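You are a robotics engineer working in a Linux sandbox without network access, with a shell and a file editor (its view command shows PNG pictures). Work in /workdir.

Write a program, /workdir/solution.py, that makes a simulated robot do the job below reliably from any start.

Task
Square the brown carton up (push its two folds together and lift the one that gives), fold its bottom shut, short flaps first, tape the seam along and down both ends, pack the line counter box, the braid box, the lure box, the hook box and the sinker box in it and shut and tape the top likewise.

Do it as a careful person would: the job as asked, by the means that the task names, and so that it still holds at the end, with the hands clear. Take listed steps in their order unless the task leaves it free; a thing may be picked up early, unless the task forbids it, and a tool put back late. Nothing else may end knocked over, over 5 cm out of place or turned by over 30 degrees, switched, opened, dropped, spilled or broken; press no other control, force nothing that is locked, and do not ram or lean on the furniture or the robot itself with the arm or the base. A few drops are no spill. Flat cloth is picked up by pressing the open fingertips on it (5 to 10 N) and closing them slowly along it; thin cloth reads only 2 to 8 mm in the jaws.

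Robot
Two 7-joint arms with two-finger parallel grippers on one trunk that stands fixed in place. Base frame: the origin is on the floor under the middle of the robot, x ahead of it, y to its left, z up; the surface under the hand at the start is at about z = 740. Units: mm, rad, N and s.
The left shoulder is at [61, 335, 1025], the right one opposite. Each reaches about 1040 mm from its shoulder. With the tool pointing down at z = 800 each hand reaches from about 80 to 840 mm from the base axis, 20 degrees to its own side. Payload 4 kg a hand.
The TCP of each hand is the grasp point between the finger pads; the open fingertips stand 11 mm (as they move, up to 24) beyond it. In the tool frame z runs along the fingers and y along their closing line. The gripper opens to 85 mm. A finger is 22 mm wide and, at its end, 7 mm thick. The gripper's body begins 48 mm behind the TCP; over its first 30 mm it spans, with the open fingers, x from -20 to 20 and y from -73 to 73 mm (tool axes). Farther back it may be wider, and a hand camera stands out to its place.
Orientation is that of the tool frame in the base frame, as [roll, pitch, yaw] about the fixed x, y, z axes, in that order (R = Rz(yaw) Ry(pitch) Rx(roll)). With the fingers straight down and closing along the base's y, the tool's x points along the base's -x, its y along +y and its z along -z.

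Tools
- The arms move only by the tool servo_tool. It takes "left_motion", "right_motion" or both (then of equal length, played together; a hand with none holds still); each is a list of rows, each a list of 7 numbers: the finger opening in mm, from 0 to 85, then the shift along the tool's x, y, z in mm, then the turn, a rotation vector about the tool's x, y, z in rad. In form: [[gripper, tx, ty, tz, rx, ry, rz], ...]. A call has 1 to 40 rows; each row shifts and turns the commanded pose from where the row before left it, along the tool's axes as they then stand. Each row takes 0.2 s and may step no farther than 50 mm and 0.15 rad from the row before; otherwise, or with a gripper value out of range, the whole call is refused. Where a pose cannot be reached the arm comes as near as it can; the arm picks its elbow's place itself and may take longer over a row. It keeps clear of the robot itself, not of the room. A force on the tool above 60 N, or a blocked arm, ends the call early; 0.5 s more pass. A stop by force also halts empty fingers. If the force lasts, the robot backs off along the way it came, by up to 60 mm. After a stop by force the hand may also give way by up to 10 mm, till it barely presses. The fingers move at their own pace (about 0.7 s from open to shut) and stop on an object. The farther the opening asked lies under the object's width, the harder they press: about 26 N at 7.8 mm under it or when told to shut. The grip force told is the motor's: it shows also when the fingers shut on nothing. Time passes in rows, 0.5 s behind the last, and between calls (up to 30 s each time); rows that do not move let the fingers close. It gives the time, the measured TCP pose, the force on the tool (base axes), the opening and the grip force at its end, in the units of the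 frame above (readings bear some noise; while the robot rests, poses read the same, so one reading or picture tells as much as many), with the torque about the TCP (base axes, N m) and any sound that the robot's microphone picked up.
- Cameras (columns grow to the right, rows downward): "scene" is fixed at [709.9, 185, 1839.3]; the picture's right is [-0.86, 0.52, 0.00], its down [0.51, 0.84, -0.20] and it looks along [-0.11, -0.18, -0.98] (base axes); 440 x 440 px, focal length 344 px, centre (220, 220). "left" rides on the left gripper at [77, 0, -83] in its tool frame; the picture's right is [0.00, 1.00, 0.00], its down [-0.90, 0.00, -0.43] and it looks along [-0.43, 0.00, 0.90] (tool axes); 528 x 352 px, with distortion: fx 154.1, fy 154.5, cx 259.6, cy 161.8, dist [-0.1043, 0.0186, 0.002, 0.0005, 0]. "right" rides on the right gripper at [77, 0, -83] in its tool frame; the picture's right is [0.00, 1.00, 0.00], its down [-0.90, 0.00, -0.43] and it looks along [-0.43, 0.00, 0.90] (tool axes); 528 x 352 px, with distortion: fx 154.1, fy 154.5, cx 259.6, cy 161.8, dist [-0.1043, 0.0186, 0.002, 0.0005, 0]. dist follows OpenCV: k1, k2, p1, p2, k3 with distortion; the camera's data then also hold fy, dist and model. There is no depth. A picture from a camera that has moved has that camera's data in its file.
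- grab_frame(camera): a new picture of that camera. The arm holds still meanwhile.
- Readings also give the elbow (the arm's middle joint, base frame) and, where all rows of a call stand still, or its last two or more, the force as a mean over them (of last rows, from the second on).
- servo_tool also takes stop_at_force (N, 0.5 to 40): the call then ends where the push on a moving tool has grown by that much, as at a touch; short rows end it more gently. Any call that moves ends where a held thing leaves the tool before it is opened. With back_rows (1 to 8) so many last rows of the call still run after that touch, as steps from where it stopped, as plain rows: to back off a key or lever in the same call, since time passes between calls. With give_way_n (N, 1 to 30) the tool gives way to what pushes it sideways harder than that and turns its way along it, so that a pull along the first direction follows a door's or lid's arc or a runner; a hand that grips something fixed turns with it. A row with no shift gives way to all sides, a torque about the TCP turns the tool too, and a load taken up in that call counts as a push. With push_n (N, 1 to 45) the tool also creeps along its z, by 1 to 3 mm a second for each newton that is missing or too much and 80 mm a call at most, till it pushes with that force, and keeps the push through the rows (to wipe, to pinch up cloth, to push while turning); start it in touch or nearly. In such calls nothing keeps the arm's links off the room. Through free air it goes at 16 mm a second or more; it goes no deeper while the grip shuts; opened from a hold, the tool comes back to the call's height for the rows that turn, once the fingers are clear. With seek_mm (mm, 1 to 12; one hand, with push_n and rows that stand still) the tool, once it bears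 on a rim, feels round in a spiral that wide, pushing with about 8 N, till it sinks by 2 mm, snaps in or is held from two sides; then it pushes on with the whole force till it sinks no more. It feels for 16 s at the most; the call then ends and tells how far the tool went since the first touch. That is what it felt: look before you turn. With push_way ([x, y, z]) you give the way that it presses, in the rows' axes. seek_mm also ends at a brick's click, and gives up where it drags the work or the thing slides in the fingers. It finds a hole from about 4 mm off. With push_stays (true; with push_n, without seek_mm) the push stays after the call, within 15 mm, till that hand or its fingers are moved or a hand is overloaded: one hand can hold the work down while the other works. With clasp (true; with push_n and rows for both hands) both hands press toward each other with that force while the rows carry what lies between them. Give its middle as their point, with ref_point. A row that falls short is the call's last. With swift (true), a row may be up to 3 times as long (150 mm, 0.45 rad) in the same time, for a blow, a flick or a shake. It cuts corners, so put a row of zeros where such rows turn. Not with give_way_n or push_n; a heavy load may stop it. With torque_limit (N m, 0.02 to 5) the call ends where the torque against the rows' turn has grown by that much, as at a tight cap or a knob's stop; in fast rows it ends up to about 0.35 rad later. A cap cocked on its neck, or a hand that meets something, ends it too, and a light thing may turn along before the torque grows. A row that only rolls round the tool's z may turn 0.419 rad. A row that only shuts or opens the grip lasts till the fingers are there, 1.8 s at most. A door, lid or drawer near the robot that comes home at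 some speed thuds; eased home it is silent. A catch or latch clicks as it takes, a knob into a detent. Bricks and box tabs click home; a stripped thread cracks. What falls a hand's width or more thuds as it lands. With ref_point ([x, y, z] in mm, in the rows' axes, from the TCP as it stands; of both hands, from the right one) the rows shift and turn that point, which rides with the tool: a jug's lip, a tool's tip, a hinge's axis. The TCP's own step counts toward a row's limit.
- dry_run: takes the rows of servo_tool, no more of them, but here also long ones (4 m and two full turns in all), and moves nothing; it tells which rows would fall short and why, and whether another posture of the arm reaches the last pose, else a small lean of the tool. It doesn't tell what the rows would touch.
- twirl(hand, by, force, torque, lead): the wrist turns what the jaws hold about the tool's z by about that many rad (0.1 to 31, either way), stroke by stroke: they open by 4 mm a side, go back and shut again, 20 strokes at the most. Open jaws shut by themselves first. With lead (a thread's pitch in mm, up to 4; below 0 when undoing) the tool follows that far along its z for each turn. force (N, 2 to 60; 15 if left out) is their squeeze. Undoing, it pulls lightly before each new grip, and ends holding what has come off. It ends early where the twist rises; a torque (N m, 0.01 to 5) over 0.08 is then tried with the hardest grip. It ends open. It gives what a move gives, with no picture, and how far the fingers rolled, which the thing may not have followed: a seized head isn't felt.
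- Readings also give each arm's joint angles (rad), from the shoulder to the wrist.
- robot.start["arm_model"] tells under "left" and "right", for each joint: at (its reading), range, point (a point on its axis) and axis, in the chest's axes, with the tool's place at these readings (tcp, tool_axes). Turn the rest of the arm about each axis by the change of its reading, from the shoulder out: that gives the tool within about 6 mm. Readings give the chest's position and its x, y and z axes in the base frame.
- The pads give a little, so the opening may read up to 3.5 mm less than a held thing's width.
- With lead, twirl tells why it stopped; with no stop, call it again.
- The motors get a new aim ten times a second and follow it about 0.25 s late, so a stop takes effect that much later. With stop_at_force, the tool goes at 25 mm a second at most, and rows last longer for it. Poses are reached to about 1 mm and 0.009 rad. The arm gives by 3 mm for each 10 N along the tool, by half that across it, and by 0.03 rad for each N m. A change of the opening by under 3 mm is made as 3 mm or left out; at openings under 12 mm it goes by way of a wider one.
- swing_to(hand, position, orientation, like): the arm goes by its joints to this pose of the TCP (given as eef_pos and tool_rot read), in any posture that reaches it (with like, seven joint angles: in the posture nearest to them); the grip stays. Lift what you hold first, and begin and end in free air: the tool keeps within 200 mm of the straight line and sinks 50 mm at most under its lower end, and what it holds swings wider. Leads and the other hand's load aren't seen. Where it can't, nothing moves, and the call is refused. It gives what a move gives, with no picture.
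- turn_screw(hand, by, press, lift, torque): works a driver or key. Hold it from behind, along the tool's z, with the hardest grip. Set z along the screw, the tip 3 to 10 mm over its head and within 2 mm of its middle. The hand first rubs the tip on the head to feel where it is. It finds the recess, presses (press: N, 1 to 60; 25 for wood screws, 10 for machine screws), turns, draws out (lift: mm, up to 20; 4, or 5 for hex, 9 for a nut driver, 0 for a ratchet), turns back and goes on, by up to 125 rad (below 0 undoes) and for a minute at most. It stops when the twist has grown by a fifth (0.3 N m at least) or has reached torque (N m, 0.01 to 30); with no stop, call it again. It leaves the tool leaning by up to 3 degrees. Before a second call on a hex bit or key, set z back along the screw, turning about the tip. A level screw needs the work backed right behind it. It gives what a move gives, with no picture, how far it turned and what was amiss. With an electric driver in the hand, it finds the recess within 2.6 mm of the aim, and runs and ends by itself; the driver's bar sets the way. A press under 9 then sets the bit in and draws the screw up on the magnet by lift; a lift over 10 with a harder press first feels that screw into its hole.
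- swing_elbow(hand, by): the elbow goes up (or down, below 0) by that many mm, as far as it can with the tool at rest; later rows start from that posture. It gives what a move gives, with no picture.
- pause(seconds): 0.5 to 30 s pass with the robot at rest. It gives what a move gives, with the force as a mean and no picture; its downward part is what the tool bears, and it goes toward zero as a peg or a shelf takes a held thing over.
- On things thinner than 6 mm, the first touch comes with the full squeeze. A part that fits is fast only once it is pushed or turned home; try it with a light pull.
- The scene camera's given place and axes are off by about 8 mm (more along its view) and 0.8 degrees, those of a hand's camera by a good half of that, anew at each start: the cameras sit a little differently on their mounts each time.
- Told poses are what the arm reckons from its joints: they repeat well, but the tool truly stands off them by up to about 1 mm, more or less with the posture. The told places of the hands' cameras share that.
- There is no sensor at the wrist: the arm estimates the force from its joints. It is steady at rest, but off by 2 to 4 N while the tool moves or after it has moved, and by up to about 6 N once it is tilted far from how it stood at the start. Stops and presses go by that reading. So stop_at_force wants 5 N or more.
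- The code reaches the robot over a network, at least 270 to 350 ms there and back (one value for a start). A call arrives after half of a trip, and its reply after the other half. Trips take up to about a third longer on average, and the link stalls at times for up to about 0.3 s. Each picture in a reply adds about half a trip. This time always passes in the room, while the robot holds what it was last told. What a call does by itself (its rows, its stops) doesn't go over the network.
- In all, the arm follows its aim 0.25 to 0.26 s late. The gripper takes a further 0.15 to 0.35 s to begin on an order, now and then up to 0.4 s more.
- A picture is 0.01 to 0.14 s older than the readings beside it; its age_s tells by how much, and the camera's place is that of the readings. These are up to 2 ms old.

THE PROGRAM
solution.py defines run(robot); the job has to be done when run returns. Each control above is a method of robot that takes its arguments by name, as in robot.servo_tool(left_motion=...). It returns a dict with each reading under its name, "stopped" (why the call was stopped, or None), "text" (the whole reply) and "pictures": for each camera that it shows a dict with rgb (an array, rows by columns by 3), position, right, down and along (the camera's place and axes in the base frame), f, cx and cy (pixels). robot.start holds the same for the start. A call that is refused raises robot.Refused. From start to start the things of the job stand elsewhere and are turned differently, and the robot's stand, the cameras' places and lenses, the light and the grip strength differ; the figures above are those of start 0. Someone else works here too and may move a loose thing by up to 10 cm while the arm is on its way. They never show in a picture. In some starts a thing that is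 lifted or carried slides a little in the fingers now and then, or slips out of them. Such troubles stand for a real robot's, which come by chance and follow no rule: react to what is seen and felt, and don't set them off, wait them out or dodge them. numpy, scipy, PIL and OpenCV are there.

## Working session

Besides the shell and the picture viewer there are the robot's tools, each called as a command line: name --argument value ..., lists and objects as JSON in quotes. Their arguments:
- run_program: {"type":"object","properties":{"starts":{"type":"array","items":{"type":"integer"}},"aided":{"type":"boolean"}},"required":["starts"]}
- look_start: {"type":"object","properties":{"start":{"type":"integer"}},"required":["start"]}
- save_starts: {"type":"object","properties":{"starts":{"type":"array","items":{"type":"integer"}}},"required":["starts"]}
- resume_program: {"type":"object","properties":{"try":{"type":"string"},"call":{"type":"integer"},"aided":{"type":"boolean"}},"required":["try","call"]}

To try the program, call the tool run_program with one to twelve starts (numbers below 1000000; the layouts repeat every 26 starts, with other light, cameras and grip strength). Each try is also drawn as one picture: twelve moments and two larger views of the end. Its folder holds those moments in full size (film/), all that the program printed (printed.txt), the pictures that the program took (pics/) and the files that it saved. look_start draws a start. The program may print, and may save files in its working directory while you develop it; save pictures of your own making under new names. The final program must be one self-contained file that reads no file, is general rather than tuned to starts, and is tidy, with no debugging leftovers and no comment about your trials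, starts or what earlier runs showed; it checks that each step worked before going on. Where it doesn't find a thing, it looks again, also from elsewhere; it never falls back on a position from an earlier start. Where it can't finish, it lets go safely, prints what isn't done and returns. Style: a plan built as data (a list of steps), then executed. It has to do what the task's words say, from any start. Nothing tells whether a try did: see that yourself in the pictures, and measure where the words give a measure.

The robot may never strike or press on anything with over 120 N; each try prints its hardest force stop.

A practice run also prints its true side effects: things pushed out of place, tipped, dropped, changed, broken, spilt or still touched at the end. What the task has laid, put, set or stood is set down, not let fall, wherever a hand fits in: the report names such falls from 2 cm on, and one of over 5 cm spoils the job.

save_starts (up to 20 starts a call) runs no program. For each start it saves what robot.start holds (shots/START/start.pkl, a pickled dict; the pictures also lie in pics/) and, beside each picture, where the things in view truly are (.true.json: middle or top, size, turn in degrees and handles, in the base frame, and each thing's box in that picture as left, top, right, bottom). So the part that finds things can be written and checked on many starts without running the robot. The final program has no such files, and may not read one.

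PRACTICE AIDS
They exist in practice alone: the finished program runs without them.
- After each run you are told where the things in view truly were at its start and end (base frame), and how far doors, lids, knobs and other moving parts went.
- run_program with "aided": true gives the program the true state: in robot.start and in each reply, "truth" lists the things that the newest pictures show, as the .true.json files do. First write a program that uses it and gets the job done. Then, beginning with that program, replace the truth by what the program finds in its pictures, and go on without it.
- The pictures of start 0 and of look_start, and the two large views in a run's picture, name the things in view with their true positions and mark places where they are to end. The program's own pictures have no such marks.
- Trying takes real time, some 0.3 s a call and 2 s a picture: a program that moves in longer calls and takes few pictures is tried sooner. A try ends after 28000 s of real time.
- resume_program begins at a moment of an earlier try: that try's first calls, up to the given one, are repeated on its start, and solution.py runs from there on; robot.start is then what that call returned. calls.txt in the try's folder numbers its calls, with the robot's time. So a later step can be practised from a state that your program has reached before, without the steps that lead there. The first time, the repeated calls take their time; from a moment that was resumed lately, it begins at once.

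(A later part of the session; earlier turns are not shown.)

```bash
cd /workdir; for f in dev/core.py dev/mot0.py dev/sq.py dev/e12.py dev/e13.py dev/e14.py dev/gun.py dev/e15.py dev/e16.py dev/e18.py dev/e19.py dev/pack.py dev/e21.py; do echo "#### $f"; cat $f; done
```

```text
#### dev/core.py
import re
import numpy as np
import cv2
from scipy.spatial.transform import Rotation as Ro
np.set_printoptions(precision=2, suppress=True, linewidth=160)
X, Y, Z = np.eye(3)
def vec(*a): return np.array(a, float)
def unit(v):
    v = np.asarray(v, float); return v / np.linalg.norm(v)
def rot(axis, deg):
    return Ro.from_rotvec(unit(axis) * np.radians(deg)).as_matrix()
def rotvec(R): return cv2.Rodrigues(R)[0].ravel()
def expm(v): return cv2.Rodrigues(np.asarray(v, float))[0]
def frame(z, x=None, y=None):
    z = unit(z)
    if x is None: x = np.cross(y, z)
    x = unit(np.asarray(x, float) - z * (np.asarray(x, float) @ z))
    return np.column_stack([x, np.cross(z, x), z])
def T(p, R=np.eye(3)):
    M = np.eye(4); M[:3, :3] = R; M[:3, 3] = p; return M
def inv(M): return T(-M[:3, :3].T @ M[:3, 3], M[:3, :3].T)
def ap(M, p): return np.asarray(p, float) @ M[:3, :3].T + M[:3, 3]
def shifted(M, d): return T(M[:3, 3] + d, M[:3, :3])
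def between(A, B, s):
    return T(A[:3, 3] + s * (B[:3, 3] - A[:3, 3]), A[:3, :3] @ expm(s * rotvec(A[:3, :3].T @ B[:3, :3])))
def gap(A, B):
    return np.linalg.norm(B[:3, 3] - A[:3, 3]), np.linalg.norm(rotvec(A[:3, :3].T @ B[:3, :3]))

class Kin:
    def __init__(self, start, hand):
        m = start['arm_model'][hand]
        C = T(start['chest position'], np.array(start['chest axes']).T)
        self.at = np.array(m['at']); self.lo, self.hi = np.array(m['range']).T
        self.P = ap(C, m['point'])
        self.A = np.array([C[:3, :3] @ unit(a) for a in m['axis']])
        u, _, vt = np.linalg.svd(np.array(m['tool_axes']).T)
        self.tool = C @ T(m['tcp'], u @ vt)
    def fk(self, q):
        R, t = np.eye(3), np.zeros(3); P, A = np.empty((7, 3)), np.empty((7, 3))
        for i in range(7):
            P[i] = R @ self.P[i] + t; A[i] = R @ self.A[i]
            R = R @ expm(self.A[i] * (q[i] - self.at[i])); t = P[i] - R @ self.P[i]
        return T(t, R) @ self.tool, P, A
    def ik(self, M, q, n=40, margin=0.03, null=0.0):
        q = np.array(q, float)
        for k in range(n):
            F, P, A = self.fk(q)
            e = np.r_[(M[:3, 3] - F[:3, 3]) / 300, rotvec(M[:3, :3] @ F[:3, :3].T)]
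            if np.linalg.norm(e) < 1e-3 and (not null or k > 8): break
            J = np.vstack([np.cross(A, F[:3, 3] - P).T / 300, A.T])
            for _ in range(2):
                Jp = J.T @ np.linalg.inv(J @ J.T + 1e-3 * np.eye(6)); d = Jp @ e
                if null:
                    u = (q - (self.lo + self.hi) / 2) / ((self.hi - self.lo) / 2); u[3] = 0
                    g = -null * u ** 5; d += g - Jp @ (J @ g)
                stuck = ((q + d > self.hi - margin) & (q >= self.hi - margin - 1e-6)) | ((q + d < self.lo + margin) & (q <= self.lo + margin + 1e-6))
                if not stuck.any(): break
                J = J * ~stuck
            q = np.clip(q + d * min(1, 0.4 / (np.abs(d).max() + 1e-9)), self.lo + margin, self.hi - margin)
        return q, np.linalg.norm(e) * 300
    def postures(self, M, n=24, seed=0):
        rng = np.random.default_rng(seed); out = []
        for _ in range(n):
            q0 = rng.uniform(self.lo, self.hi) * [0.4, 1, 0.45, 1, 0.8, 0.8, 0.8]; q0[1] = rng.uniform(0.3, 1.3); q0[3] = 1.2
            q, e = self.ik(M, q0, 60, null=0.1)
            if e < 2 and q[1] > -0.3: out.append(q)
        return out
    def room(self, q):
        d = np.minimum(q - self.lo, self.hi - q); return d.min()
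    def follow(self, path, q):
        """Least room to the joints' ends along a path; below 0 where it is out of reach."""
        worst, A = 1.0, path[0]
        for B in path:
            d, a = gap(A, B); n = int(max(1, np.ceil(max(d / 80, a / 0.35))))
            for i in range(n):
                q, e = self.ik(between(A, B, (i + 1) / n), q, 14)
                if e > 2: return -e / 300, q
                worst = min(worst, self.room(q))
            A = B
        return worst, q
    def best(self, path, now):
        out = (-9, None)
        for q in self.postures(path[0], 16):
            room = self.follow(path, q)[0]
            score = room if room < 0 else min(room, 0.4) + max(0, self.fk(q)[1][3][2] - 900) / 800 + 0.1 / (1 + np.abs(q - now).max())
            if score > out[0]: out = (score, q)
        return out
#### dev/mot0.py
class Bot:
    def __init__(self, robot):
        self.robot = robot; self.kin = {h: Kin(robot.start, h) for h in ('left', 'right')} if 'arm_model' in robot.start else {h: Kin(START0, h) for h in ('left', 'right')}
        self.r = robot.start if 'left_eef_pos' in robot.start else robot.pause(seconds=0.5)
        self.cmd = {h: self.pose(h) for h in self.kin}
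        self.grip = {h: (85 if self.r[h + '_grip_width'] > 80 else self.r[h + '_grip_width'] if self.r[h+'_gripper_force']<5 else 0) for h in self.kin}
    def pose(self, h): return T(self.r[h + '_eef_pos'], Ro.from_euler('xyz', self.r[h + '_tool_rot']).as_matrix())
    def q(self, h): return np.array(self.r[h + '_joint angles'])
    def force(self, h): return np.array(self.r[h + '_force'])
    def swing(self, h, path, like=None):
        path = path if isinstance(path, list) else [path]; M = path[0]
        if like is None:
            score, like = self.kin[h].best(path, self.q(h))
            if score < 0: print('POOR POSTURE', h, M[:3, 3].round(0), round(score, 2))
            if like is None: return False
        try:
            self.r = self.robot.swing_to(hand=h, position=M[:3, 3].tolist(), orientation=Ro.from_matrix(M[:3, :3]).as_euler('xyz').tolist(), like=[float(v) for v in like])
        except self.robot.Refused as e:
            print('REFUSED', e); return False
        if self.r['stopped']: print('SWING', self.r['stopped']); self.cmd[h] = self.pose(h); return False
        self.cmd[h] = M.copy(); return True
    def go(self, left=None, right=None, v=30, w=0.12, gl=None, gr=None, hold=0, tag='', **kw):
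        way = {h: (p if isinstance(p, list) else [p]) for h, p in (('left', left), ('right', right)) if p is not None}
        n = max([len(p) for p in way.values()] + [1])
        for h, g in (('left', gl), ('right', gr)):
            if g is not None:
                self.grip[h] = g; way.setdefault(h, [self.cmd[h]])
        way = {h: p + [p[-1]] * (n - len(p)) for h, p in way.items()}
        dense = {h: [self.cmd[h]] for h in way}
        for k in range(n):
            m = int(max(1, *[np.ceil(max(g[0] / v, g[1] / w) - 1e-6) for g in [gap(dense[h][-1], way[h][k]) for h in way]]))
            for h in way:
                A = dense[h][-1]; dense[h] += [between(A, way[h][k], (i + 1) / m) for i in range(m)]
        todo = {h: dense[h][1:] + [dense[h][-1]] * hold for h in way}
        while True:
            rows = {}
            for h in way:
                ps = [self.cmd[h]] + todo[h][:40]
                rows[h + '_motion'] = [[float(x) for x in (self.grip[h], *D[:3, 3], *rotvec(D[:3, :3]))] for D in (inv(A) @ B for A, B in zip(ps, ps[1:]))]
            self.r = self.robot.servo_tool(**rows, **kw)
            short = [k[:5] + str(self.r[k]) for k in self.r if 'reach' in k]; stop = self.r['stopped']
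            done = len(ps) - 1
            for h in way: self.cmd[h] = self.pose(h) if stop or short or 'push_n' in kw or 'give_way_n' in kw else todo[h][done - 1]
            if stop and 'left the tool' in stop and not short:
                done = max(0, int(re.search(r'row (\d+)', stop).group(1)) - 1); print('(lt)', end='')
                todo = {h: [between(self.cmd[h], todo[h][done], s) for s in (0.34, 0.67)] + todo[h][done:] for h in way}; continue
            todo = {h: p[done:] for h, p in todo.items()}
            if stop or short or not todo[h]: break
        if tag or short or stop:
            print(tag, 't', self.r['time_s'], (stop or '')[:70], short or '', *[f"{h[0]}: p {self.pose(h)[:3,3].round(0)} e {(self.pose(h)[:3,3]-dense[h][-1][:3,3]).round(1)} F {self.force(h)} g {self.r[h+'_grip_width']}" for h in way], [self.r[k] for k in self.r if 'sound' in k or 'hear' in k] or '')
        return not (stop or short)
    def pic(self, c):
        self.last = self.robot.grab_frame(camera=c); return self.last['pictures'][c]
    def truth(self, c='scene'):
        self.pic(c); return {t['name'].replace('brown carton ', ''): t for t in self.last['truth']}
    def state(self, tag='', c='scene', full=False):
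        t = self.truth(c)
        s = ' '.join(f"{''.join(w[0] for w in k.split())}={v['now']:.0f}" for k, v in sorted(t.items()) if 'now' in v)
        i = t.get('inside', {})
        print(tag, s, 'in', i.get('top'), i.get('yaw'))
        if full:
            for k, v in sorted(t.items()):
                if 'now' in v: print('   ', k, v['centre'], v['pivot'], v['axis'])
        return t
def flat_frame(t):
    i = t['inside']; a = np.radians(i['yaw'] + 180); ex = vec(np.cos(a), np.sin(a), 0); ey = np.cross(Z, ex)
    o = np.array(i['top']) - 260 * ex - 44 * ey; o[2] = 740
    return T(o, np.column_stack([ex, ey, Z]))
def tipat(p, R, local=(0, 0, 24)): return T(np.asarray(p, float) - R @ np.asarray(local, float), R)
def model_points(al):
    a = np.radians(al); w = vec(-np.cos(a), 0, np.sin(a)); o = vec(np.sin(a), 0, np.cos(a)); P = {}
    for nm, c, h in (('front', vec(110, 0, -2), 51), ('back', vec(110, 0, 2) + 150 * w, 51), ('right', 75 * w - 2 * o, 47), ('left', vec(220, 0, 0) + 75 * w + 2 * o, 47)):
        P[nm + ' bottom flap'] = c + h * Y; P[nm + ' top flap'] = c - h * Y
    P['right wall'] = vec(0, 0, 0); P['back wall'] = 150 * w; P['left wall'] = 150 * w + 220 * X
    return P
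def truth_carton(b, cams=('scene',)):
    t = {}
    for c in cams: t.update(b.truth(c))
    al = [t[k]['now'] if k != 'back wall' else 180 - t[k]['now'] for k in t if k.endswith('wall')]
    al = al[0] if al else b.alpha
    b.alpha = al
    P = model_points(al); A, B = [], []
    for k in P:
        if k in t:
            A.append(P[k]); B.append(t[k]['pivot'])
    A, B = np.array(A), np.array(B)
    u, _, vt = np.linalg.svd((B - B.mean(0)).T @ (A - A.mean(0))); R = u @ np.diag([1, 1, np.linalg.det(u @ vt)]) @ vt
    F = T(B.mean(0) - R @ A.mean(0), R)
    fl = {k[0] + k.split()[1][0]: t[k]['now'] for k in sorted(t) if k.endswith('flap')}
    return F, al, fl, np.abs(ap(F, A) - B).max()
def show(b, tag, cams=('scene',)):
    F, al, fl, e = truth_carton(b, cams)
    print(tag, 'c', ap(F, model_points(al)['left wall'] / 2).round(0), 'ex', F[:3, 0].round(2), 'ey', F[:3, 1].round(2), 'al', al, ' '.join(f'{k}={v:.0f}' for k, v in fl.items() if abs(v) > 1), '' if e < 3 else f'fit {e:.0f}')
    return F, al

def tip(g): return 24 - 57 * (1 - np.sqrt(1 - (g / 114 - 0.11) ** 2))
def sd(a): return np.sin(np.radians(a))
def cd(a): return np.cos(np.radians(a))
def touch(p, n, R, g=0):
    return tipat(np.asarray(p) + n * (11 * abs(n @ R[:, 0]) + (g / 2 + 7) * abs(n @ R[:, 1])), R, (0, 0, tip(g)))
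def work_frame(b, tag='', cams=('scene',)):
    F, al = show(b, tag, cams); K = F @ T(model_points(al)['left wall'] / 2)
    ex = K[:3, 0].copy(); ex[2] = 0; ex = unit(ex) * np.sign(ex[1] + 0.3 * ex[0])
    return T(K[:3, 3], np.column_stack([ex, np.cross(Z, ex), Z]))
def on_flap(o, beta, r):
    h = o * 112 + 47 * Z if abs(o[0]) > 0.5 else o * 77 + 51 * Z
    n = cd(beta) * o + sd(beta) * Z
    return h + r * (cd(beta) * Z - sd(beta) * o) + 2 * n, n
def eye(at, to, up=Z):
    R = frame(np.asarray(to, float) - at, x=up); return tipat(at, R, (77, 0, -83))
#### dev/sq.py
def square(b,top=137):
    F,al=show(b,'start'); C=F@T((-150,0,-4))
    def near(x,z,lean=0,y=0): return C@tipat((x,y,z),rot(Y,-lean)@frame(-Z,x=X),(11,0,20))
    def far(x,z,lean=0): return C@tipat((x,0,z),rot(Y,lean)@frame(-Z,x=X),(-11,0,20))
    def fr(s): print(s,*[f"{h[0]} F {(C[:3,:3].T@b.r[h+'_force']).round(0)}" for h in ('left','right')],end=' ')
    b.go(gl=50,gr=50,hold=2)
    b.swing('left',[far(385,150),far(378,3),far(230,6,18)]); b.swing('right',[near(-8,150),near(-6,3)])
    b.go(left=far(378,3),right=near(-6,3))
    b.go(left=far(366,3),right=near(10,3),v=4)
    b.go(left=far(366,23),right=near(12,23),v=4)
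    b.go(left=far(354,23),right=near(24,23),v=2,hold=2); fr('pop'); show(b,'pop')
    def arc(A): b.go(left=[far(10+224+150*cd(a),6,max(0,a-62)) for a in A],right=[near(8,150*sd(a)-8) for a in A],v=8,hold=2)
    arc([25,35,45,55,65,78]); fr('78'); show(b,'78')
    arc([60,45,35,25]); b.go(right=[near(0,70),near(0,160)])
    F,al=show(b,'rest'); C=F@T((-150,0,-4))
    g,ph=55,25
    R=frame((sd(ph),0,-cd(ph)),x=-Y)
    sgn=np.sign(R[0,1])
    def cage(a,depth=0,back=0):
        z=8+150*sd(a)-g*sd(ph)-depth
        x=150-4/sd(a)-(z-4)/np.tan(np.radians(a)) if a>90-ph else 147-150*cd(a)+(4+150*sd(a)-z)*np.tan(np.radians(ph))
        return C@tipat((x-back,0,z),R,(0,-sgn*g/2,tip(g)))
    b.go(gr=g,right=cage(al,-60,15)); b.go(right=cage(al,-3,10),left=far(376,6))
    sh=lambda a: 150*(cd(al)-cd(a))
    A=list(np.linspace(al,90,8))
    b.go(right=[cage(a,-1,sh(a)) for a in A],left=[far(372-sh(a),6,max(0,a-68)) for a in A],v=8,hold=2); fr('c90'); show(b,'')
    b.go(right=[cage(90,6,sh(90))],v=3,hold=2); fr('press'); F,a1=show(b,''); C=F@T((-150,0,-4))
    b.go(left=[far(390,6,22),far(470,20,5),far(500,200)],hold=2); fr('off'); show(b,'')
    b.go(right=[cage(95,5),cage(100,4),cage(110,2),cage(120,1),cage(top,1)],v=6,hold=2); fr('top'); show(b,'')
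    b.go(right=[cage(a,-4) for a in (120,110,100,90)]+[cage(90,-10,10),cage(90,-80,20)],v=10)
    return show(b,'rest')
#### dev/e12.py
def run(robot):
    b=Bot(robot)
    F,al=show(b,'start')
    K=F@T((110,0,75))
    b.go(right=shifted(b.cmd['right'],(-50,-150,60)),gl=50)
    R=frame((-sd(30),-cd(30),0),x=-X)
    H=T((0,103,77),R)
    W=T((600,110,740+128),rot(Z,85)@rot(X,90))
    path=[K@H@T((0,0,-90)),K@H,shifted(K@H,(0,0,100)),shifted(between(K,W,0.5),(0,0,90))@H,shifted(W@H,(0,0,40)),W@H]
    if not b.swing('left',[shifted(path[0],(0,60,100))]+path): return
    b.go(left=[shifted(path[0],(0,60,0))]+path[:2],hold=1); b.go(gl=0,hold=4,tag='pinch')
    b.go(left=shifted(K@H,(0,0,70)),v=15,hold=2); show(b,'up')
    b.go(left=[shifted(between(K,W,s),(0,0,90-60*s))@H for s in (0.25,0.5,0.75,1)],v=20,w=0.08,hold=2); show(b,'hang')
    b.go(left=shifted(W@H,(0,0,0)),v=6,hold=2,tag='down'); show(b,'down')
    b.go(gl=40,hold=4); b.go(left=W@H@T((0,0,-100))); show(b,'stand')
    b.state('end',full=True)
#### dev/e13.py
def run(robot):
    b=Bot(robot)
    W=work_frame(b,'start')
    def fr(s): print(s,*[f"{h[0]} F {(W[:3,:3].T@b.r[h+'_force']).round(0)}" for h in ('left','right')],end=' ')
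    def short(s,beta,off=0):
        o=s*X; lam=np.interp(beta,[0,90,135],[40,25,15]); R=frame(-sd(lam)*o-cd(lam)*Z,x=o)
        p,n=on_flap(o,beta,60); return W@touch(p+off*n,n,R)
    b.go(gl=0,gr=0,hold=2)
    for h,s in (('right',-1),('left',1)):
        b.swing(h,[shifted(short(s,0,40),(0,0,120)),short(s,0,20),short(s,90),short(s,135)])
    b.go(left=[short(1,0,30),short(1,0,5)],right=[short(-1,0,30),short(-1,0,5)])
    for B in ([10,20,30],[45,60],[75,90],[105,120],[128,135]):
        b.go(left=[short(1,a) for a in B],right=[short(-1,a) for a in B],v=8,hold=2); fr(B[-1]); show(b,'')
    b.r=robot.pause(seconds=10); fr('held')
    B=[120,100,80]
    b.go(left=[short(1,a,3) for a in B],right=[short(-1,a,3) for a in B],v=10)
    b.go(left=shifted(short(1,70,3),(0,0,110)),right=shifted(short(-1,70,3),(0,0,110)),v=15)
    W=work_frame(b,'free')
#### dev/e14.py
def run(robot):
    b=Bot(robot); b.grip={'left':0,'right':0}
    W=work_frame(b,'start')
    def fr(s): print(s,*[f"{h[0]} F {(W[:3,:3].T@b.r[h+'_force']).round(1)}" for h in ('left','right')],end=' ')
    def long(s,beta,off=0):
        o=-s*Y; lam=35; R=frame(-sd(lam)*s*X-cd(lam)*Z,x=s*X)
        p,n=on_flap(o,beta,58); return W@touch(p+off*n+s*X*np.interp(beta,[30,80],[-3,15]),n,R)
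    def both(B,off=0,up=0,**k): b.go(left=[shifted(long(1,a,off),up*Z) for a in B],right=[shifted(long(-1,a,off),up*Z) for a in B],**k)
    both([0],20,60); both([0],12); fr('free')
    for B in ([0,10,20,30],[45,60],[75,85],[90],[94],[98]):
        both(B,v=8,hold=2); fr(B[-1]); show(b,'')
    both([93],v=8)
    for k in range(3):
        b.r=robot.pause(seconds=30); fr('held'); b.r=robot.pause(seconds=30); fr('held')
        both([80,65,50,35],3,v=10); show(b,'rel')
        if k<2: both([50,65,80,93],v=10)
    both([35],3,100)
#### dev/gun.py
phi=45
HG=T((-55,-16,-1),frame((sd(phi),0,-cd(phi)),x=Z))
def gun_at(W,x,z,th,y=0):
    uu=-X*cd(th)-Z*sd(th); nn=-X*sd(th)+Z*cd(th)
    return W@T((x,y,z),np.column_stack([uu,nn,np.cross(uu,nn)]))@T((-140,45.5,0))@HG
def bar(W,x,z,y=-22,t=20):
    R=frame(-cd(t)*Y-sd(t)*Z,x=Z); return W@tipat((x,y,z),R,(-11,0,24))
def extra(b): return [l for l in b.r['text'].split('\n') if not l.startswith(('left','right','chest','time','stops'))]
#### dev/e15.py
def run(robot):
    b=Bot(robot); b.grip={'left':0,'right':0}
    W=work_frame(b,'start')
    g=vec(937,182,769); a=np.radians(-47); u=vec(np.cos(a),np.sin(a),0); n=np.cross(Z,u)
    M=T(g,np.column_stack([u,n,Z]))@HG
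    b.go(left=shifted(b.cmd['left'],(50,150,50)),gl=60)
    b.swing('right',[bar(W,40,190),bar(W,40,53),bar(W,40,100,200),bar(W,-80,53)])
    b.go(right=[bar(W,40,110)]); b.go(right=bar(W,40,50),v=8,hold=2,tag='bar'); show(b,'bar')
    b.swing('left',[shifted(M@T((0,0,-100)),(0,0,160)),M])
    b.go(left=[shifted(M@T((0,0,-100)),(0,0,30)),M@T((0,0,-60))])
    b.go(left=M,v=15,hold=2)
    b.go(gl=0,hold=5,tag='shut')
    b.go(left=[shifted(M,(-30,0,100)),shifted(M,(-120,150,330))],v=20,tag='lift')
    path=[gun_at(W,150,200,88),gun_at(W,-160,200,88),gun_at(W,-160,-5,88),gun_at(W,-100,65,88),gun_at(W,100,65,40),gun_at(W,126,-10,35),gun_at(W,126,-10,75)]
    b.swing('left',path)
    b.go(left=path[1:3],hold=2,tag='ready'); b.pic('right'); b.pic('left'); b.pic('scene')
#### dev/e16.py
def run(robot):
    b=Bot(robot); b.grip={'left':0,'right':0}
    W=T((593,117,866),rot(Z,97))
    def rep(s):
        print(s,ap(inv(W)@b.pose('left')@inv(HG),(140,-45.5,0)).round(0),'F',(W[:3,:3].T@b.force('left')).round(0),'R',(W[:3,:3].T@b.force('right')).round(0),extra(b) or '')
    def mv(x,z,th,v=6,**k): b.go(left=gun_at(W,x,z,th),v=v,hold=2,**k); rep((x,z,th))
    b.go(right=bar(W,40,46,-26,17),v=4,hold=2); rep('bar')
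    W=work_frame(b,'bar')
    mv(-135,-5,88); mv(-115,-5,88); mv(-115,50,88)
    mv(-118,62,88); mv(-112,68,88); mv(-102,66,88); mv(-95,60,88); mv(-70,60,88); show(b,'')
    b.go(right=[bar(W,40,70,-22,17),bar(W,40,75,110,17)]); rep('off'); show(b,'')
    mv(0,60,65,10); mv(80,60,40,10); W=work_frame(b,'')
    b.go(right=[bar(W,-60,75,110),bar(W,-60,70,0)]); b.go(right=bar(W,-60,44,-2),v=4,hold=2); rep('hold'); show(b,'')
    mv(110,60,38); mv(119,59,36); mv(123,54,35); mv(121,45,35); mv(119,30,35); mv(119,0,35); b.pic('left')
    for th in (45,55,62,70,80): mv(120,0,th)
    b.pic('left'); show(b,'')
    mv(140,0,80); mv(190,20,80); b.pic('left')
    b.go(right=[bar(W,-60,75,0),bar(W,-60,130,130)]); b.pic('right'); show(b,'')
#### dev/e18.py
def run(robot):
    b=Bot(Spy(robot)); b.grip={'left':0,'right':0}
    g=vec(937,182,769); a=np.radians(-47); u=vec(np.cos(a),np.sin(a),0); n=np.cross(Z,u)
    M=T(g,np.column_stack([u,n,Z]))@HG
    b.go(left=shifted(b.cmd['left'],(0,100,80)),right=shifted(b.cmd['right'],(0,-200,60)))
    b.go(left=[shifted(M,(-100,100,250)),shifted(M,(0,0,60))]); b.go(left=shifted(M,(0,0,0)),v=8,hold=2,tag='down')
    b.go(gl=60,hold=4); b.go(left=[M@T((0,0,-70)),shifted(M@T((0,0,-70)),(-80,80,200))],gl=60)
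    W=work_frame(b,'')
    def hand(s,roll,pitch,off,up=0):
        Rr=rot(X,roll); R=frame(-s*X*cd(pitch)-Z*sd(pitch),x=-Z)
        return shifted(W@T((0,0,0),Rr)@touch(s*X*(114+off),s*X,R,85),up*Z)
    b.go(gl=85,gr=85,hold=1)
    b.swing('left',W@eye(vec(330,-20,150),(114,0,0))); b.pic('left')
    b.swing('right',W@eye(vec(-330,20,150),(-114,0,0))); b.pic('right')
    b.go(left=shifted(b.cmd['left'],(0,50,120)),right=shifted(b.cmd['right'],(0,0,120)))
    sg=1 if W[0,1]<0 else -1
    for h,s in (('left',1),('right',-1)):
        b.swing(h,[hand(s,0,30,60,120),hand(s,0,30,0)]+[hand(s,k*30,30-k*65/6,0,90) for k in range(7)]+[hand(s,180,-35,0,-73)])
    def both(L,**k): b.go(left=[hand(1,*a) for a in L],right=[hand(-1,*a) for a in L],**k)
    def fr(s): print(s,*[f"{h[0]} F {(W[:3,:3].T@b.r[h+'_force']).round(0)}" for h in ('left','right')],end=' ')
    both([(0,30,40),(0,30,5)]); both([(0,30,-4)],v=3,hold=2); fr('clasp')
    both([(0,30,-4,90)],v=15,hold=2); fr('up')
    both([(k*15,30-k*65/12,-4,90) for k in range(7)],w=0.1,hold=2); fr('90')
    both([(k*15,30-k*65/12,-4,90) for k in range(7,13)],w=0.1,hold=2); fr('180')
    both([(180,-35,-4,-50)],v=15); both([(180,-35,-4,-73)],v=5,hold=2); fr('down')
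    both([(180,-35,15,-73),(180,-35,50,0),(180,-35,90,150)],v=20); show(b,'free')
#### dev/e19.py
def run(robot):
    b=Bot(Spy(robot)); b.grip={'left':0,'right':0}
    W=work_frame(b,'bar')
    def rep(s):
        print(s,ap(inv(W)@b.pose('left')@inv(HG),(140,-45.5,0)).round(0),'F',(W[:3,:3].T@b.force('left')).round(0))
    def mv(x,z,th,v=6,**k): b.go(left=gun_at(W,x,z,th),v=v,hold=2,**k); rep((x,z,th))
    mv(110,60,35); mv(119,59,33); mv(123,54,31); mv(121,45,30); mv(113,42,30); mv(113,30,30); mv(113,15,30); mv(113,0,30)
    for th in (40,47,52,56,60): 
        mv(115,0,th)
        if 'snap' in b.r['text']: break
    mv(140,0,56); mv(190,20,56)
    b.go(left=gun_at(W,190,20,56,y=110)); b.pic('left'); b.pic('right')
    b.go(left=gun_at(W,170,-20,20,y=130)); b.pic('left')
    b.go(right=[bar(W,-60,75,0),bar(W,-60,130,130)]); show(b,'')
#### dev/pack.py
BOXES={'line counter box':(85,52,40),'braid box':(75,52,36),'lure box':(110,38,28),'hook box':(66,38,24),'sinker box':(60,44,28)}
SLOTS={'line counter box':(-48,20,0,42),'braid box':(48,20,0,40),'lure box':(-36,-12,0,31),'hook box':(58,-12,0,30),'sinker box':(-5,-12,28,31)}
SHOULDER={'left':vec(60,332,1025),'right':vec(60,-332,1025)}
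def hand_points(g):
    P=[]
    for sy in (1,-1):
        for sx in (1,-1):
            lo,hi=min(g/2+33,73),63+g/9
            P+=[(11*sx,sy*y,z) for y,z in ((g/2,tip(g)),(g/2+7,tip(g)),(g/2+8,5),(g/2+9,-12))]
            P+=[(18*sx,sy*y,z) for y,z in ((g/2+12,-18),(lo,-21),((lo+hi)/2,-50),(hi,-78))]
        P+=[(x,sy*y,z) for x,y,z in ((88,13,-82),(99,13,-100),(72,13,-92),(-56,22,-80),(-56,22,-116),(84,47,-140),(84,47,-162),(20,15,-48),(-20,15,-48))]
    P+=[(r*cd(a),r*sd(a),-s) for s,r in ((100,38),(125,38),(150,38),(175,38),(200,38),(230,38),(270,45),(310,45)) for a in range(0,360,45)]
    return np.array(P,float)
def block_distance(P,B,size):
    d=np.abs(ap(inv(B),P)-vec(0,0,size[2]/2))-np.array(size)/2
    return (np.linalg.norm(np.maximum(d,0),axis=1)+np.minimum(d.max(1),0)).min()
def reach_room(h,M):
    d=np.linalg.norm(M[:3,3]-309.5*M[:3,2]-SHOULDER[h]); return min(730-d,d-255)
def pack_options(name,B,W,others):
    size=BOXES[name]; x,tilt,base,up=SLOTS[name]; P=hand_points(size[1]+7); wide=hand_points(size[1]+16); out=[]
    for lean in (0,10,-10,20,-20,30,-30):
        for c in (1,-1):
            for dx in (0,-12*np.sign(x)):
                H=T((dx,0,up),frame((sd(lean),0,-cd(lean)),x=c*X))
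                S=T((x,0,-44+base+size[1]/2*abs(sd(tilt))+3),rot(X,-tilt))
                Q=ap(S@H,P); Q=Q[Q[:,2]<130]
                S[1,3]-=(Q[:,1].max()+Q[:,1].min())/2
                inner=108-np.abs(Q[:,0]).max()
                for flip in (0,180):
                    M=B@T((0,0,0),rot(Z,flip))@H; Q2=ap(M,wide)
                    free=min([block_distance(Q2,*o) for o in others]+[Q2[:,2].min()-738])
                    for h in SHOULDER:
                        room=min(reach_room(h,m) for m in (M,shifted(M,100*Z),W@S@H,shifted(W@S@H,200*Z)))
                        out.append((min(inner,10)+min(free,8)*2+min(room,40)/3-abs(lean)/10-abs(dx)/6-100*(min(inner,free,room)<0),h,M,W@S@H,(lean,c,dx,flip,round(inner),round(free),round(room),round(S[1,3]),round(np.ptp(Q[:,1])))))
    return sorted(out,key=lambda o:-o[0])
#### dev/e21.py
def run(robot):
    b=Bot(Spy(robot))
    PARK={'left':T((450,450,1080),frame(-Z,x=X)),'right':T((420,-380,1080),frame(-Z,x=X))}
    for h in PARK: b.swing(h,PARK[h])
    done=[]
    for name in BOXES:
        W=work_frame(b,''); t=b.truth()
        pose=lambda k:T(np.array(t[k]['centre'])-BOXES[k][2]/2*Z,rot(Z,t[k]['yaw']))
        others=[(pose(k),BOXES[k]) for k in BOXES if k in t and k!=name and k not in done]+[(shifted(W,-52*Z),(228,158,180))]
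        for sc,h,M,S,info in pack_options(name,pose(name),W,others)[:6]:
            path=[shifted(M,230*Z),M,shifted(M,230*Z),shifted(S,200*Z),S]
            if b.kin[h].best(path,b.q(h))[0]>0: break
        print(name,h,info); w=BOXES[name][1]; G='g'+h[0]
        b.swing(h,path)
        b.go(**{h:shifted(M,60*Z),G:w+16}); b.go(**{h:M},v=15,hold=1); b.go(**{G:w-4},hold=5,tag='grip')
        b.go(**{h:[path[2],path[3]]}); b.go(**{h:shifted(S,15*Z)},v=15); b.go(**{h:S},v=5,hold=2,tag='in'); b.pic(h)
        b.go(**{G:w+7},hold=4); b.go(**{h:shifted(S,200*Z)},v=20); b.swing(h,PARK[h]); done.append(name)
        t=b.truth(); W=work_frame(b,'')
        for k in done:
            if k in t: print('   ',k,ap(inv(W),t[k]['centre']).round(0),t[k]['yaw'],t[k].get('tilt'),end='')
        print()
    b.swing('left',W@eye(vec(0,20,380),(0,0,0),-Y)); b.pic('left')
```

```bash
cd /workdir; cat tools.py build.sh mont.py t_lines.py t_flat.py t_spot.py; ls runs; ls shots/4 shots/4/pics; python -c "
import json;print(json.dumps(json.load(open('shots/4/pics/000_scene.true.json')))[:3500])"; nproc; free -g
```

```text
import pickle,json,numpy as np,cv2
from PIL import Image
def start(s): return pickle.load(open(f'shots/{s}/start.pkl','rb'))
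def truth(s):
    T={}
    for c in ('scene','left','right'):
        for t in json.load(open(f'shots/{s}/pics/000_{c}.true.json'))['things']: T[t['name']]=t
    return T
def loadpic(path):
    p=json.load(open(path[:-4]+'.json')); p['rgb']=np.array(Image.open(path).convert('RGB')); return p
def proj(p,X):
    X=np.asarray(X,float)-np.asarray(p['position'])
    z=X@np.asarray(p['along']); x=X@np.asarray(p['right'])/z; y=X@np.asarray(p['down'])/z
    if 'dist' in p:
        k1,k2,p1,p2,k3=p['dist']; r2=x*x+y*y; g=1+k1*r2+k2*r2*r2+k3*r2**3
        x,y=x*g+2*p1*x*y+p2*(r2+2*x*x), y*g+p1*(r2+2*y*y)+2*p2*x*y
    return np.stack([p['cx']+p['f']*x,p['cy']+p.get('fy',p['f'])*y],-1)
def ray(p,uv):
    uv=np.asarray(uv,float)
    xd=(uv[...,0]-p['cx'])/p['f']; yd=(uv[...,1]-p['cy'])/p.get('fy',p['f']); x,y=xd,yd
    if 'dist' in p:
        k1,k2,p1,p2,k3=p['dist']
        for _ in range(30):
            r2=x*x+y*y; g=1+k1*r2+k2*r2*r2+k3*r2**3
            x,y=(xd-2*p1*x*y-p2*(r2+2*x*x))/g,(yd-p1*(r2+2*y*y)-2*p2*x*y)/g
    return np.asarray(p['along'])+x[...,None]*np.asarray(p['right'])+y[...,None]*np.asarray(p['down'])
def hit(p,uv,z):
    d=ray(p,uv); o=np.asarray(p['position']); return o+d*((z-o[2])/d[...,2])[...,None]
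def rect(p,o,ex,ey,w,h,res):
    u,v=np.meshgrid((np.arange(int(w/res))+.5)*res-w/2,(np.arange(int(h/res))+.5)*res-h/2)
    X=np.asarray(o)+u[...,None]*np.asarray(ex)+v[...,None]*np.asarray(ey)
    m=(proj(p,X)-0.5).astype(np.float32)
    return cv2.remap(p['rgb'],m[...,0],m[...,1],cv2.INTER_CUBIC)
def top(p,c,z,w,h,res):
    # x up, y left
    return rect(p,[c[0],c[1],z],[0,-1,0],[-1,0,0],w,h,res)
def save(im,n): Image.fromarray(im).save(n)
#!/bin/bash
# usage: build.sh exp.py
cd /workdir
{ cat dev/core.py; python3 - <<'P'
import pickle
d=pickle.load(open('/workdir/shots/0/start.pkl','rb'))
print('START0 =',{k:d[k] for k in ('arm_model','chest position','chest axes')})
P
cat dev/mot0.py "$@"; } > solution.py
python3 -m py_compile solution.py
import sys,glob,numpy as np,cv2
from PIL import Image
# mont.py out cols scale files...
out,cols,sc=sys.argv[1],int(sys.argv[2]),float(sys.argv[3]); ims=[]
for f in sys.argv[4:]:
    im=np.array(Image.open(f).convert('RGB')); im=cv2.resize(im,None,fx=sc,fy=sc,interpolation=cv2.INTER_CUBIC if sc>1 else cv2.INTER_AREA)
    cv2.putText(im,f.split('/')[-1][:-4],(4,16),0,0.5,(255,255,0),1); ims.append(im)
H=max(i.shape[0] for i in ims);W=max(i.shape[1] for i in ims)
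ims=[np.pad(i,((0,H-i.shape[0]),(0,W-i.shape[1]),(0,0))) for i in ims]
while len(ims)%cols: ims.append(ims[0]*0)
Image.fromarray(np.vstack([np.hstack(ims[i:i+cols]) for i in range(0,len(ims),cols)])).save(out)
from tools import *
import pickle
L=pickle.load(open('layouts.pkl','rb'))
ims=[]
for s in range(26):
    p=start(s)['pictures']['scene']
    rgb=cv2.GaussianBlur(p['rgb'].astype(np.float32),(0,0),0.8)+8
    warm=np.log(rgb[...,0]/rgb[...,2])
    def samp(P):
        uv=proj(p,np.concatenate([P,np.full(P.shape[:-1]+(1,),740.)],-1)).astype(np.float32)-0.5
        return cv2.remap(warm,uv[...,0],uv[...,1],cv2.INTER_LINEAR,borderValue=np.nan)
    l=L[s]; a=np.radians(l['yaw']); c=l['o']+185*np.array([np.cos(a),np.sin(a)])
    res=[]
    for side,(t0,t1),(d0,d1) in ((1,(-200,350),(90,330)),(-1,(-130,130),(130,480))):
        best=(-9,)
        for ang in np.arange(41,49,1.):
            e=np.array([np.cos(np.radians(ang)),np.sin(np.radians(ang))]); n=side*np.array([-e[1],e[0]])
            d=np.arange(d0-20,d1+20,2.); t=np.arange(t0,t1,6.)
            w=np.minimum(samp(c+d[:,None,None]*n+t[None,:,None]*e),0.45)
            g=np.nanmean(sum(np.clip(w[10-k:len(d)-10-k]-w[10+k:len(d)-10+k],-0.2,0.2) for k in (2,4,8)),1)
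            i=np.nanargmax(g)
            if g[i]>best[0]: best=(g[i],ang,d[i+10],e,n)
        res.append(best)
    l['edge']=(c+res[0][2]*res[0][4],res[0][1]); l['leaf']=(c+res[1][2]*res[1][4],res[1][1])
    print(s,c.round(),round(l['yaw']),[(round(r[0],2),r[1],r[2]) for r in res],res[0][2]+res[1][2])
    im=top(p,(750,50),740,860,1020,1/0.3).copy(); sc=0.3
    def px(p): p=np.asarray(p,float); return np.stack([(480-p[...,1])*sc,(1260-p[...,0])*sc],-1).round().astype(np.int32)
    for r in res: cv2.polylines(im,[px([c+r[2]*r[4]+k*r[3] for k in(-300,300)])],False,(0,255,0),1)
    ims.append(im)
pickle.dump(L,open('layouts.pkl','wb'))
ims+=[ims[0]*0]*2
save(cv2.resize(np.vstack([np.hstack(ims[i:i+7]) for i in range(0,28,7)]),None,fx=0.75,fy=0.75,interpolation=cv2.INTER_AREA),'v/a.png')
import pickle,numpy as np
from solution import *
import plotl
L=pickle.load(open('layouts.pkl','rb'))
L[8]['gun']=(945,120,-47); L[22]['gun']=(850,385,-50)
def outline(c,yaw,w,h,n=12):
    q=plotl.R(c,yaw,w,h); return np.concatenate([np.linspace(q[i],q[(i+1)%4],n) for i in range(4)])
def dist(P,C,x0,x1,hw):
    q=(P-C[:2,3])@C[:2,:2]; d=np.abs(q-[(x0+x1)/2,0])-[(x1-x0)/2,hw]
    return (np.linalg.norm(np.maximum(d,0),axis=1)+np.minimum(d.max(1),0)).min()
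res={}
for s in range(26):
    l=L[s]; P=np.concatenate([outline(c,y,*sz[:2]) for c,y,sz in l['boxes'].values()]+[outline(l['gun'][:2],l['gun'][2],126,22)])
    def ev(dx,dy,da):
        C=T((*l['o'],740),rot(Z,l['yaw']))@T((185+dx,dy,0),rot(Z,da))@T((-185,0,0))
        far=lambda x,lean:C@tipat((x,0,6),rot(Y,lean)@frame(-Z,x=X),(-11,0,20))
        e,a=l['edge']; n=np.array([sd(a),-cd(a)])
        return dict(near=dist(P,C,-26,0,33),farc=dist(P,C,370,400,33),foot=dist(P,C,0,370,127),r0=reach_room('left',far(378,-20)),r1=min(reach_room('left',far(263,14)),reach_room('left',far(242,22))),
          rr=reach_room('right',C@tipat((270,0,90),frame((sd(25),0,-cd(25)),x=-Y))),edge=min((ap(C,[[0,51,0],[390,51,0]])[:,:2]-e)@n))
    def bad(v): return max(6-v['near'],6-v['farc'],6-v['foot'],8-v['r0'],8-v['r1'],8-v['rr'],15-v['edge'])
    v0=ev(0,0,0); best=None
    G=sorted([(np.hypot(dx,dy)+2.5*abs(da),dx,dy,da) for dx in range(-80,81,10) for dy in range(-100,141,10) for da in range(-20,41,5)])
    for c,dx,dy,da in G:
        v=ev(dx,dy,da)
        if best is None or bad(v)<best[0]: best=(bad(v),dx,dy,da)
        if bad(v)<=0: break
    res[s]=best
    print(s,{k:round(x) for k,x in v0.items()},'->',round(best[0]),best[1:])
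import pickle,numpy as np
from solution import *
import plotl
L=pickle.load(open('layouts.pkl','rb'))
L[8]['gun']=(905,122,-47); L[22]['gun']=(850,385,-50)
def dist(P,W,hx,hy):
    d=np.abs((np.asarray(P)[:,:2]-W[:2,3])@W[:2,:2])-[hx,hy]
    return (np.linalg.norm(np.maximum(d,0),axis=1)+np.minimum(d.max(1),0)).min()
S={}
for s in range(26):
    l=L[s]; C=np.array([c for c,y,sz in l['boxes'].values()]); best=(-1e9,)
    for x in range(500,720,10):
      for y in range(-20,280,10):
        for yaw in (78,85,92):
            W=T((x,y,792),rot(Z,yaw)); q=plotl.R((x,y),yaw,228,158)
            e,a=l['edge']; edge=((q-e)@[sd(a),-cd(a)]).min(); e,a=l['leaf']; leaf=-((q-e)@[sd(a),-cd(a)]).max()
            rr=730-np.linalg.norm(ap(W,(-85,-40,300))-SHOULDER['right'])
            m=(edge-12,leaf-30,dist(C,W,114,79)-80,rr-5)
            sc=sum(min(v,0)*3 for v in m)+sum(min(v,25) for v in m)-abs(yaw-85)/2-0.02*np.hypot(x-600,y-80)
            if sc>best[0]: best=(sc,x,y,yaw,m)
    W=T((*best[1:3],792),rot(Z,best[3])); S[s]=best[1:4]; out=[]
    P={k:T((*c,740),rot(Z,y)) for k,(c,y,sz) in l['boxes'].items()}; left=[k for k in BOXES if k in P]
    for k in list(left):
        left.remove(k)
        o=pack_options(k,P[k],W,[(P[j],BOXES[j]) for j in left]+[(shifted(W,-52*Z),(228,158,180))])[0]
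        out.append(f"{o[1][0]}{o[4][0]}:{o[4][4]}/{o[4][5]}/{o[4][6]}")
    x,y,a=l['gun']; u=vec(cd(a),sd(a),0); c=vec(x,y,768); g=[]
    for phi in (35,45,55,62):
        w=c+35*u-309.5*(u*sd(phi)-Z*cd(phi)); line=np.linspace(SHOULDER['left'],w,30)
        g.append(f"{730-np.linalg.norm(w-SHOULDER['left']):.0f}/{block_distance(line,shifted(W,-52*Z),(228,158,225))-45:.0f}")
    dl=[d for d in range(0,60,2) if np.linalg.norm(c-55*u-309.5*(vec(cd(a+d),sd(a+d),0)*cd(23)-Z*sd(23))-SHOULDER['left'])<728]
    print(s,best[1:4],np.round(best[4]).astype(int),*out,'| gun',*g,'d',dl[0] if dl else None)
for s in S: L[s]['spot']=S[s]
pickle.dump(L,open('layouts.pkl','wb'))
002_start1
004_start4
005_start4
006_start4
007_start4
008_start3
009_start3
010_start20
010_start23
010_start3
010_start4
010_start5
010_start9
011_start4
012_start3
012_start4
013_start3
014_start4
015_start4
016_start4
017_start4
018_start4
019_start4
020_start4
021_start4
022_start4
023_start4
024_start4
025_start4
026_start4
027_start4
028_start4
029_start4
030_start4
031_start4
shots/4:
pics
start.pkl

shots/4/pics:
000_left.json
000_left.png
000_left.true.json
000_right.json
000_right.png
000_right.true.json
000_scene.json
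000_scene.png
000_scene.true.json
{"time_s": 0.0, "things": [{"name": "line counter box", "centre": [513.0, -251.0, 760.0], "size": [85.0, 52.0, 40.0], "yaw": 64.0, "tilt": 0, "foot_top_z": [740.0, 780.0], "box": [134, 229, 164, 248]}, {"name": "brown carton inside", "top": [619.0, 230.0, 818.0], "size": [208.0, 138.0], "yaw": -135.0}, {"name": "braid box", "centre": [497.0, -80.0, 758.0], "size": [75.0, 52.0, 36.0], "yaw": -42.0, "tilt": 0, "foot_top_z": [740.0, 776.0], "box": [185, 198, 208, 226]}, {"name": "lure box", "centre": [428.0, -128.0, 754.0], "size": [110.0, 38.0, 28.0], "yaw": 106.0, "tilt": 0, "foot_top_z": [740.0, 768.0], "box": [158, 185, 191, 216]}, {"name": "hook box", "centre": [606.0, -115.0, 752.0], "size": [66.0, 38.0, 24.0], "yaw": -115.0, "tilt": 0, "foot_top_z": [740.0, 764.0], "box": [190, 240, 211, 254]}, {"name": "sinker box", "centre": [336.0, 93.0, 754.0], "size": [60.0, 44.0, 28.0], "yaw": 129.0, "tilt": 0, "foot_top_z": [740.0, 768.0], "box": [213, 141, 232, 164]}, {"name": "brown carton left bottom flap", "centre": [615.0, 283.0, 748.0], "handles": [[577.0, 287.0, 749.0]], "moves": "turns", "axis": [-0.71, -0.71, 0.03], "pivot": [642.0, 256.0, 748.0], "now": 0.0, "shut_open": [90.0, 0.0], "box": [287, 182, 333, 216]}, {"name": "brown carton front bottom flap", "centre": [588.0, 261.0, 742.0], "handles": [[592.0, 307.0, 742.0]], "moves": "turns", "axis": [0.71, 0.71, 0.0], "pivot": [615.0, 234.0, 742.0], "now": 0.0, "shut_open": [90.0, 0.0], "box": [285, 182, 333, 202]}, {"name": "brown carton back bottom flap", "centre": [482.0, 155.0, 751.0], "handles": [[435.0, 151.0, 751.0]], "moves": "turns", "axis": [-0.71, -0.71, 0.0], "pivot": [509.0, 128.0, 751.0], "now": 0.0, "shut_open": [90.0, 0.0], "box": [224, 161, 291, 200]}, {"name": "brown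 carton left wall", "centre": [675.0, 223.0, 748.0], "moves": "turns", "axis": [-0.71, 0.71, 0.0], "pivot": [622.0, 170.0, 749.0], "now": 2.0, "shut_open": [90.0, 0.0], "box": [278, 202, 329, 243]}, {"name": "brown carton back wall", "centre": [545.0, 92.0, 751.0], "moves": "turns", "axis": [-0.71, 0.71, 0.0], "pivot": [467.0, 14.0, 749.0], "now": 178.0, "shut_open": [90.0, 0.0], "box": [213, 180, 286, 229]}, {"name": "brown carton left top flap", "centre": [735.0, 163.0, 748.0], "handles": [[756.0, 142.0, 748.0]], "moves": "turns", "axis": [0.71, 0.71, -0.03], "pivot": [708.0, 190.0, 748.0], "now": 0.0, "shut_open": [90.0, 0.0], "box": [272, 228, 321, 265]}, {"name": "brown carton front top flap", "centre": [713.0, 135.0, 742.0], "handles": [[734.0, 114.0, 742.0]], "moves": "turns", "axis": [-0.71, -0.71, 0.0], "pivot": [686.0, 162.0, 742.0], "now": 0.0, "shut_open": [90.0, 0.0], "box": [251, 229, 314, 266]}, {"name": "brown carton back top flap", "centre": [607.0, 29.0, 751.0], "handles": [[628.0, 8.0, 751.0]], "moves": "turns", "axis": [0.71, 0.71, 0.0], "pivot": [580.0, 56.0, 751.0], "now": 0.0, "shut_open": [90.0, 0.0], "box": [207, 208, 276, 250]}]}
2
               total        used        free      shared  buff/cache   available
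Mem:               3           0           3           0           0           3
Swap:              0           0           0
```

```bash
cd /workdir; python mont.py v/a.png 4 1 shots/{0,2,5,8,11,13,17,21,22,23,24,25}/pics/000_scene.png; python mont.py v/b.png 3 1 shots/{0,4,21}/pics/000_left.png shots/{0,4,21}/pics/000_right.png; cat shots/4/pics/000_left.json; ls runs/031_start4 runs/031_start4/pics | head -60
```

```text
{"position": [445.7, 296.8, 1095.5], "right": [0.0004, 1.0, -0.0003], "down": [0.9024, -0.0002, 0.431], "along": [0.431, -0.0004, -0.9024], "f": 154.1, "cx": 259.6, "cy": 161.8, "fy": 154.5, "dist": [-0.1043, 0.0186, 0.002, 0.0005, 0], "model": "radial", "age_s": 0.031}runs/031_start4:
calls.txt
film
film.png
pics
printed.txt
solution.py

runs/031_start4/pics:
242_scene.json
242_scene.png
245_scene.json
245_scene.png
246_scene.json
246_scene.png
254_right.json
254_right.png
258_scene.json
258_scene.png
259_scene.json
259_scene.png
260_scene.json
260_scene.png
261_scene.json
261_scene.png
269_left.json
269_left.png
274_scene.json
274_scene.png
275_scene.json
275_scene.png
276_scene.json
276_scene.png
277_scene.json
277_scene.png
285_left.json
285_left.png
289_scene.json
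289_scene.png
290_scene.json
290_scene.png
291_scene.json
291_scene.png
292_scene.json
292_scene.png
300_right.json
300_right.png
304_scene.json
304_scene.png
305_scene.json
305_scene.png
306_scene.json
306_scene.png
307_scene.json
307_scene.png
315_left.json
315_left.png
319_scene.json
319_scene.png
320_scene.json
```

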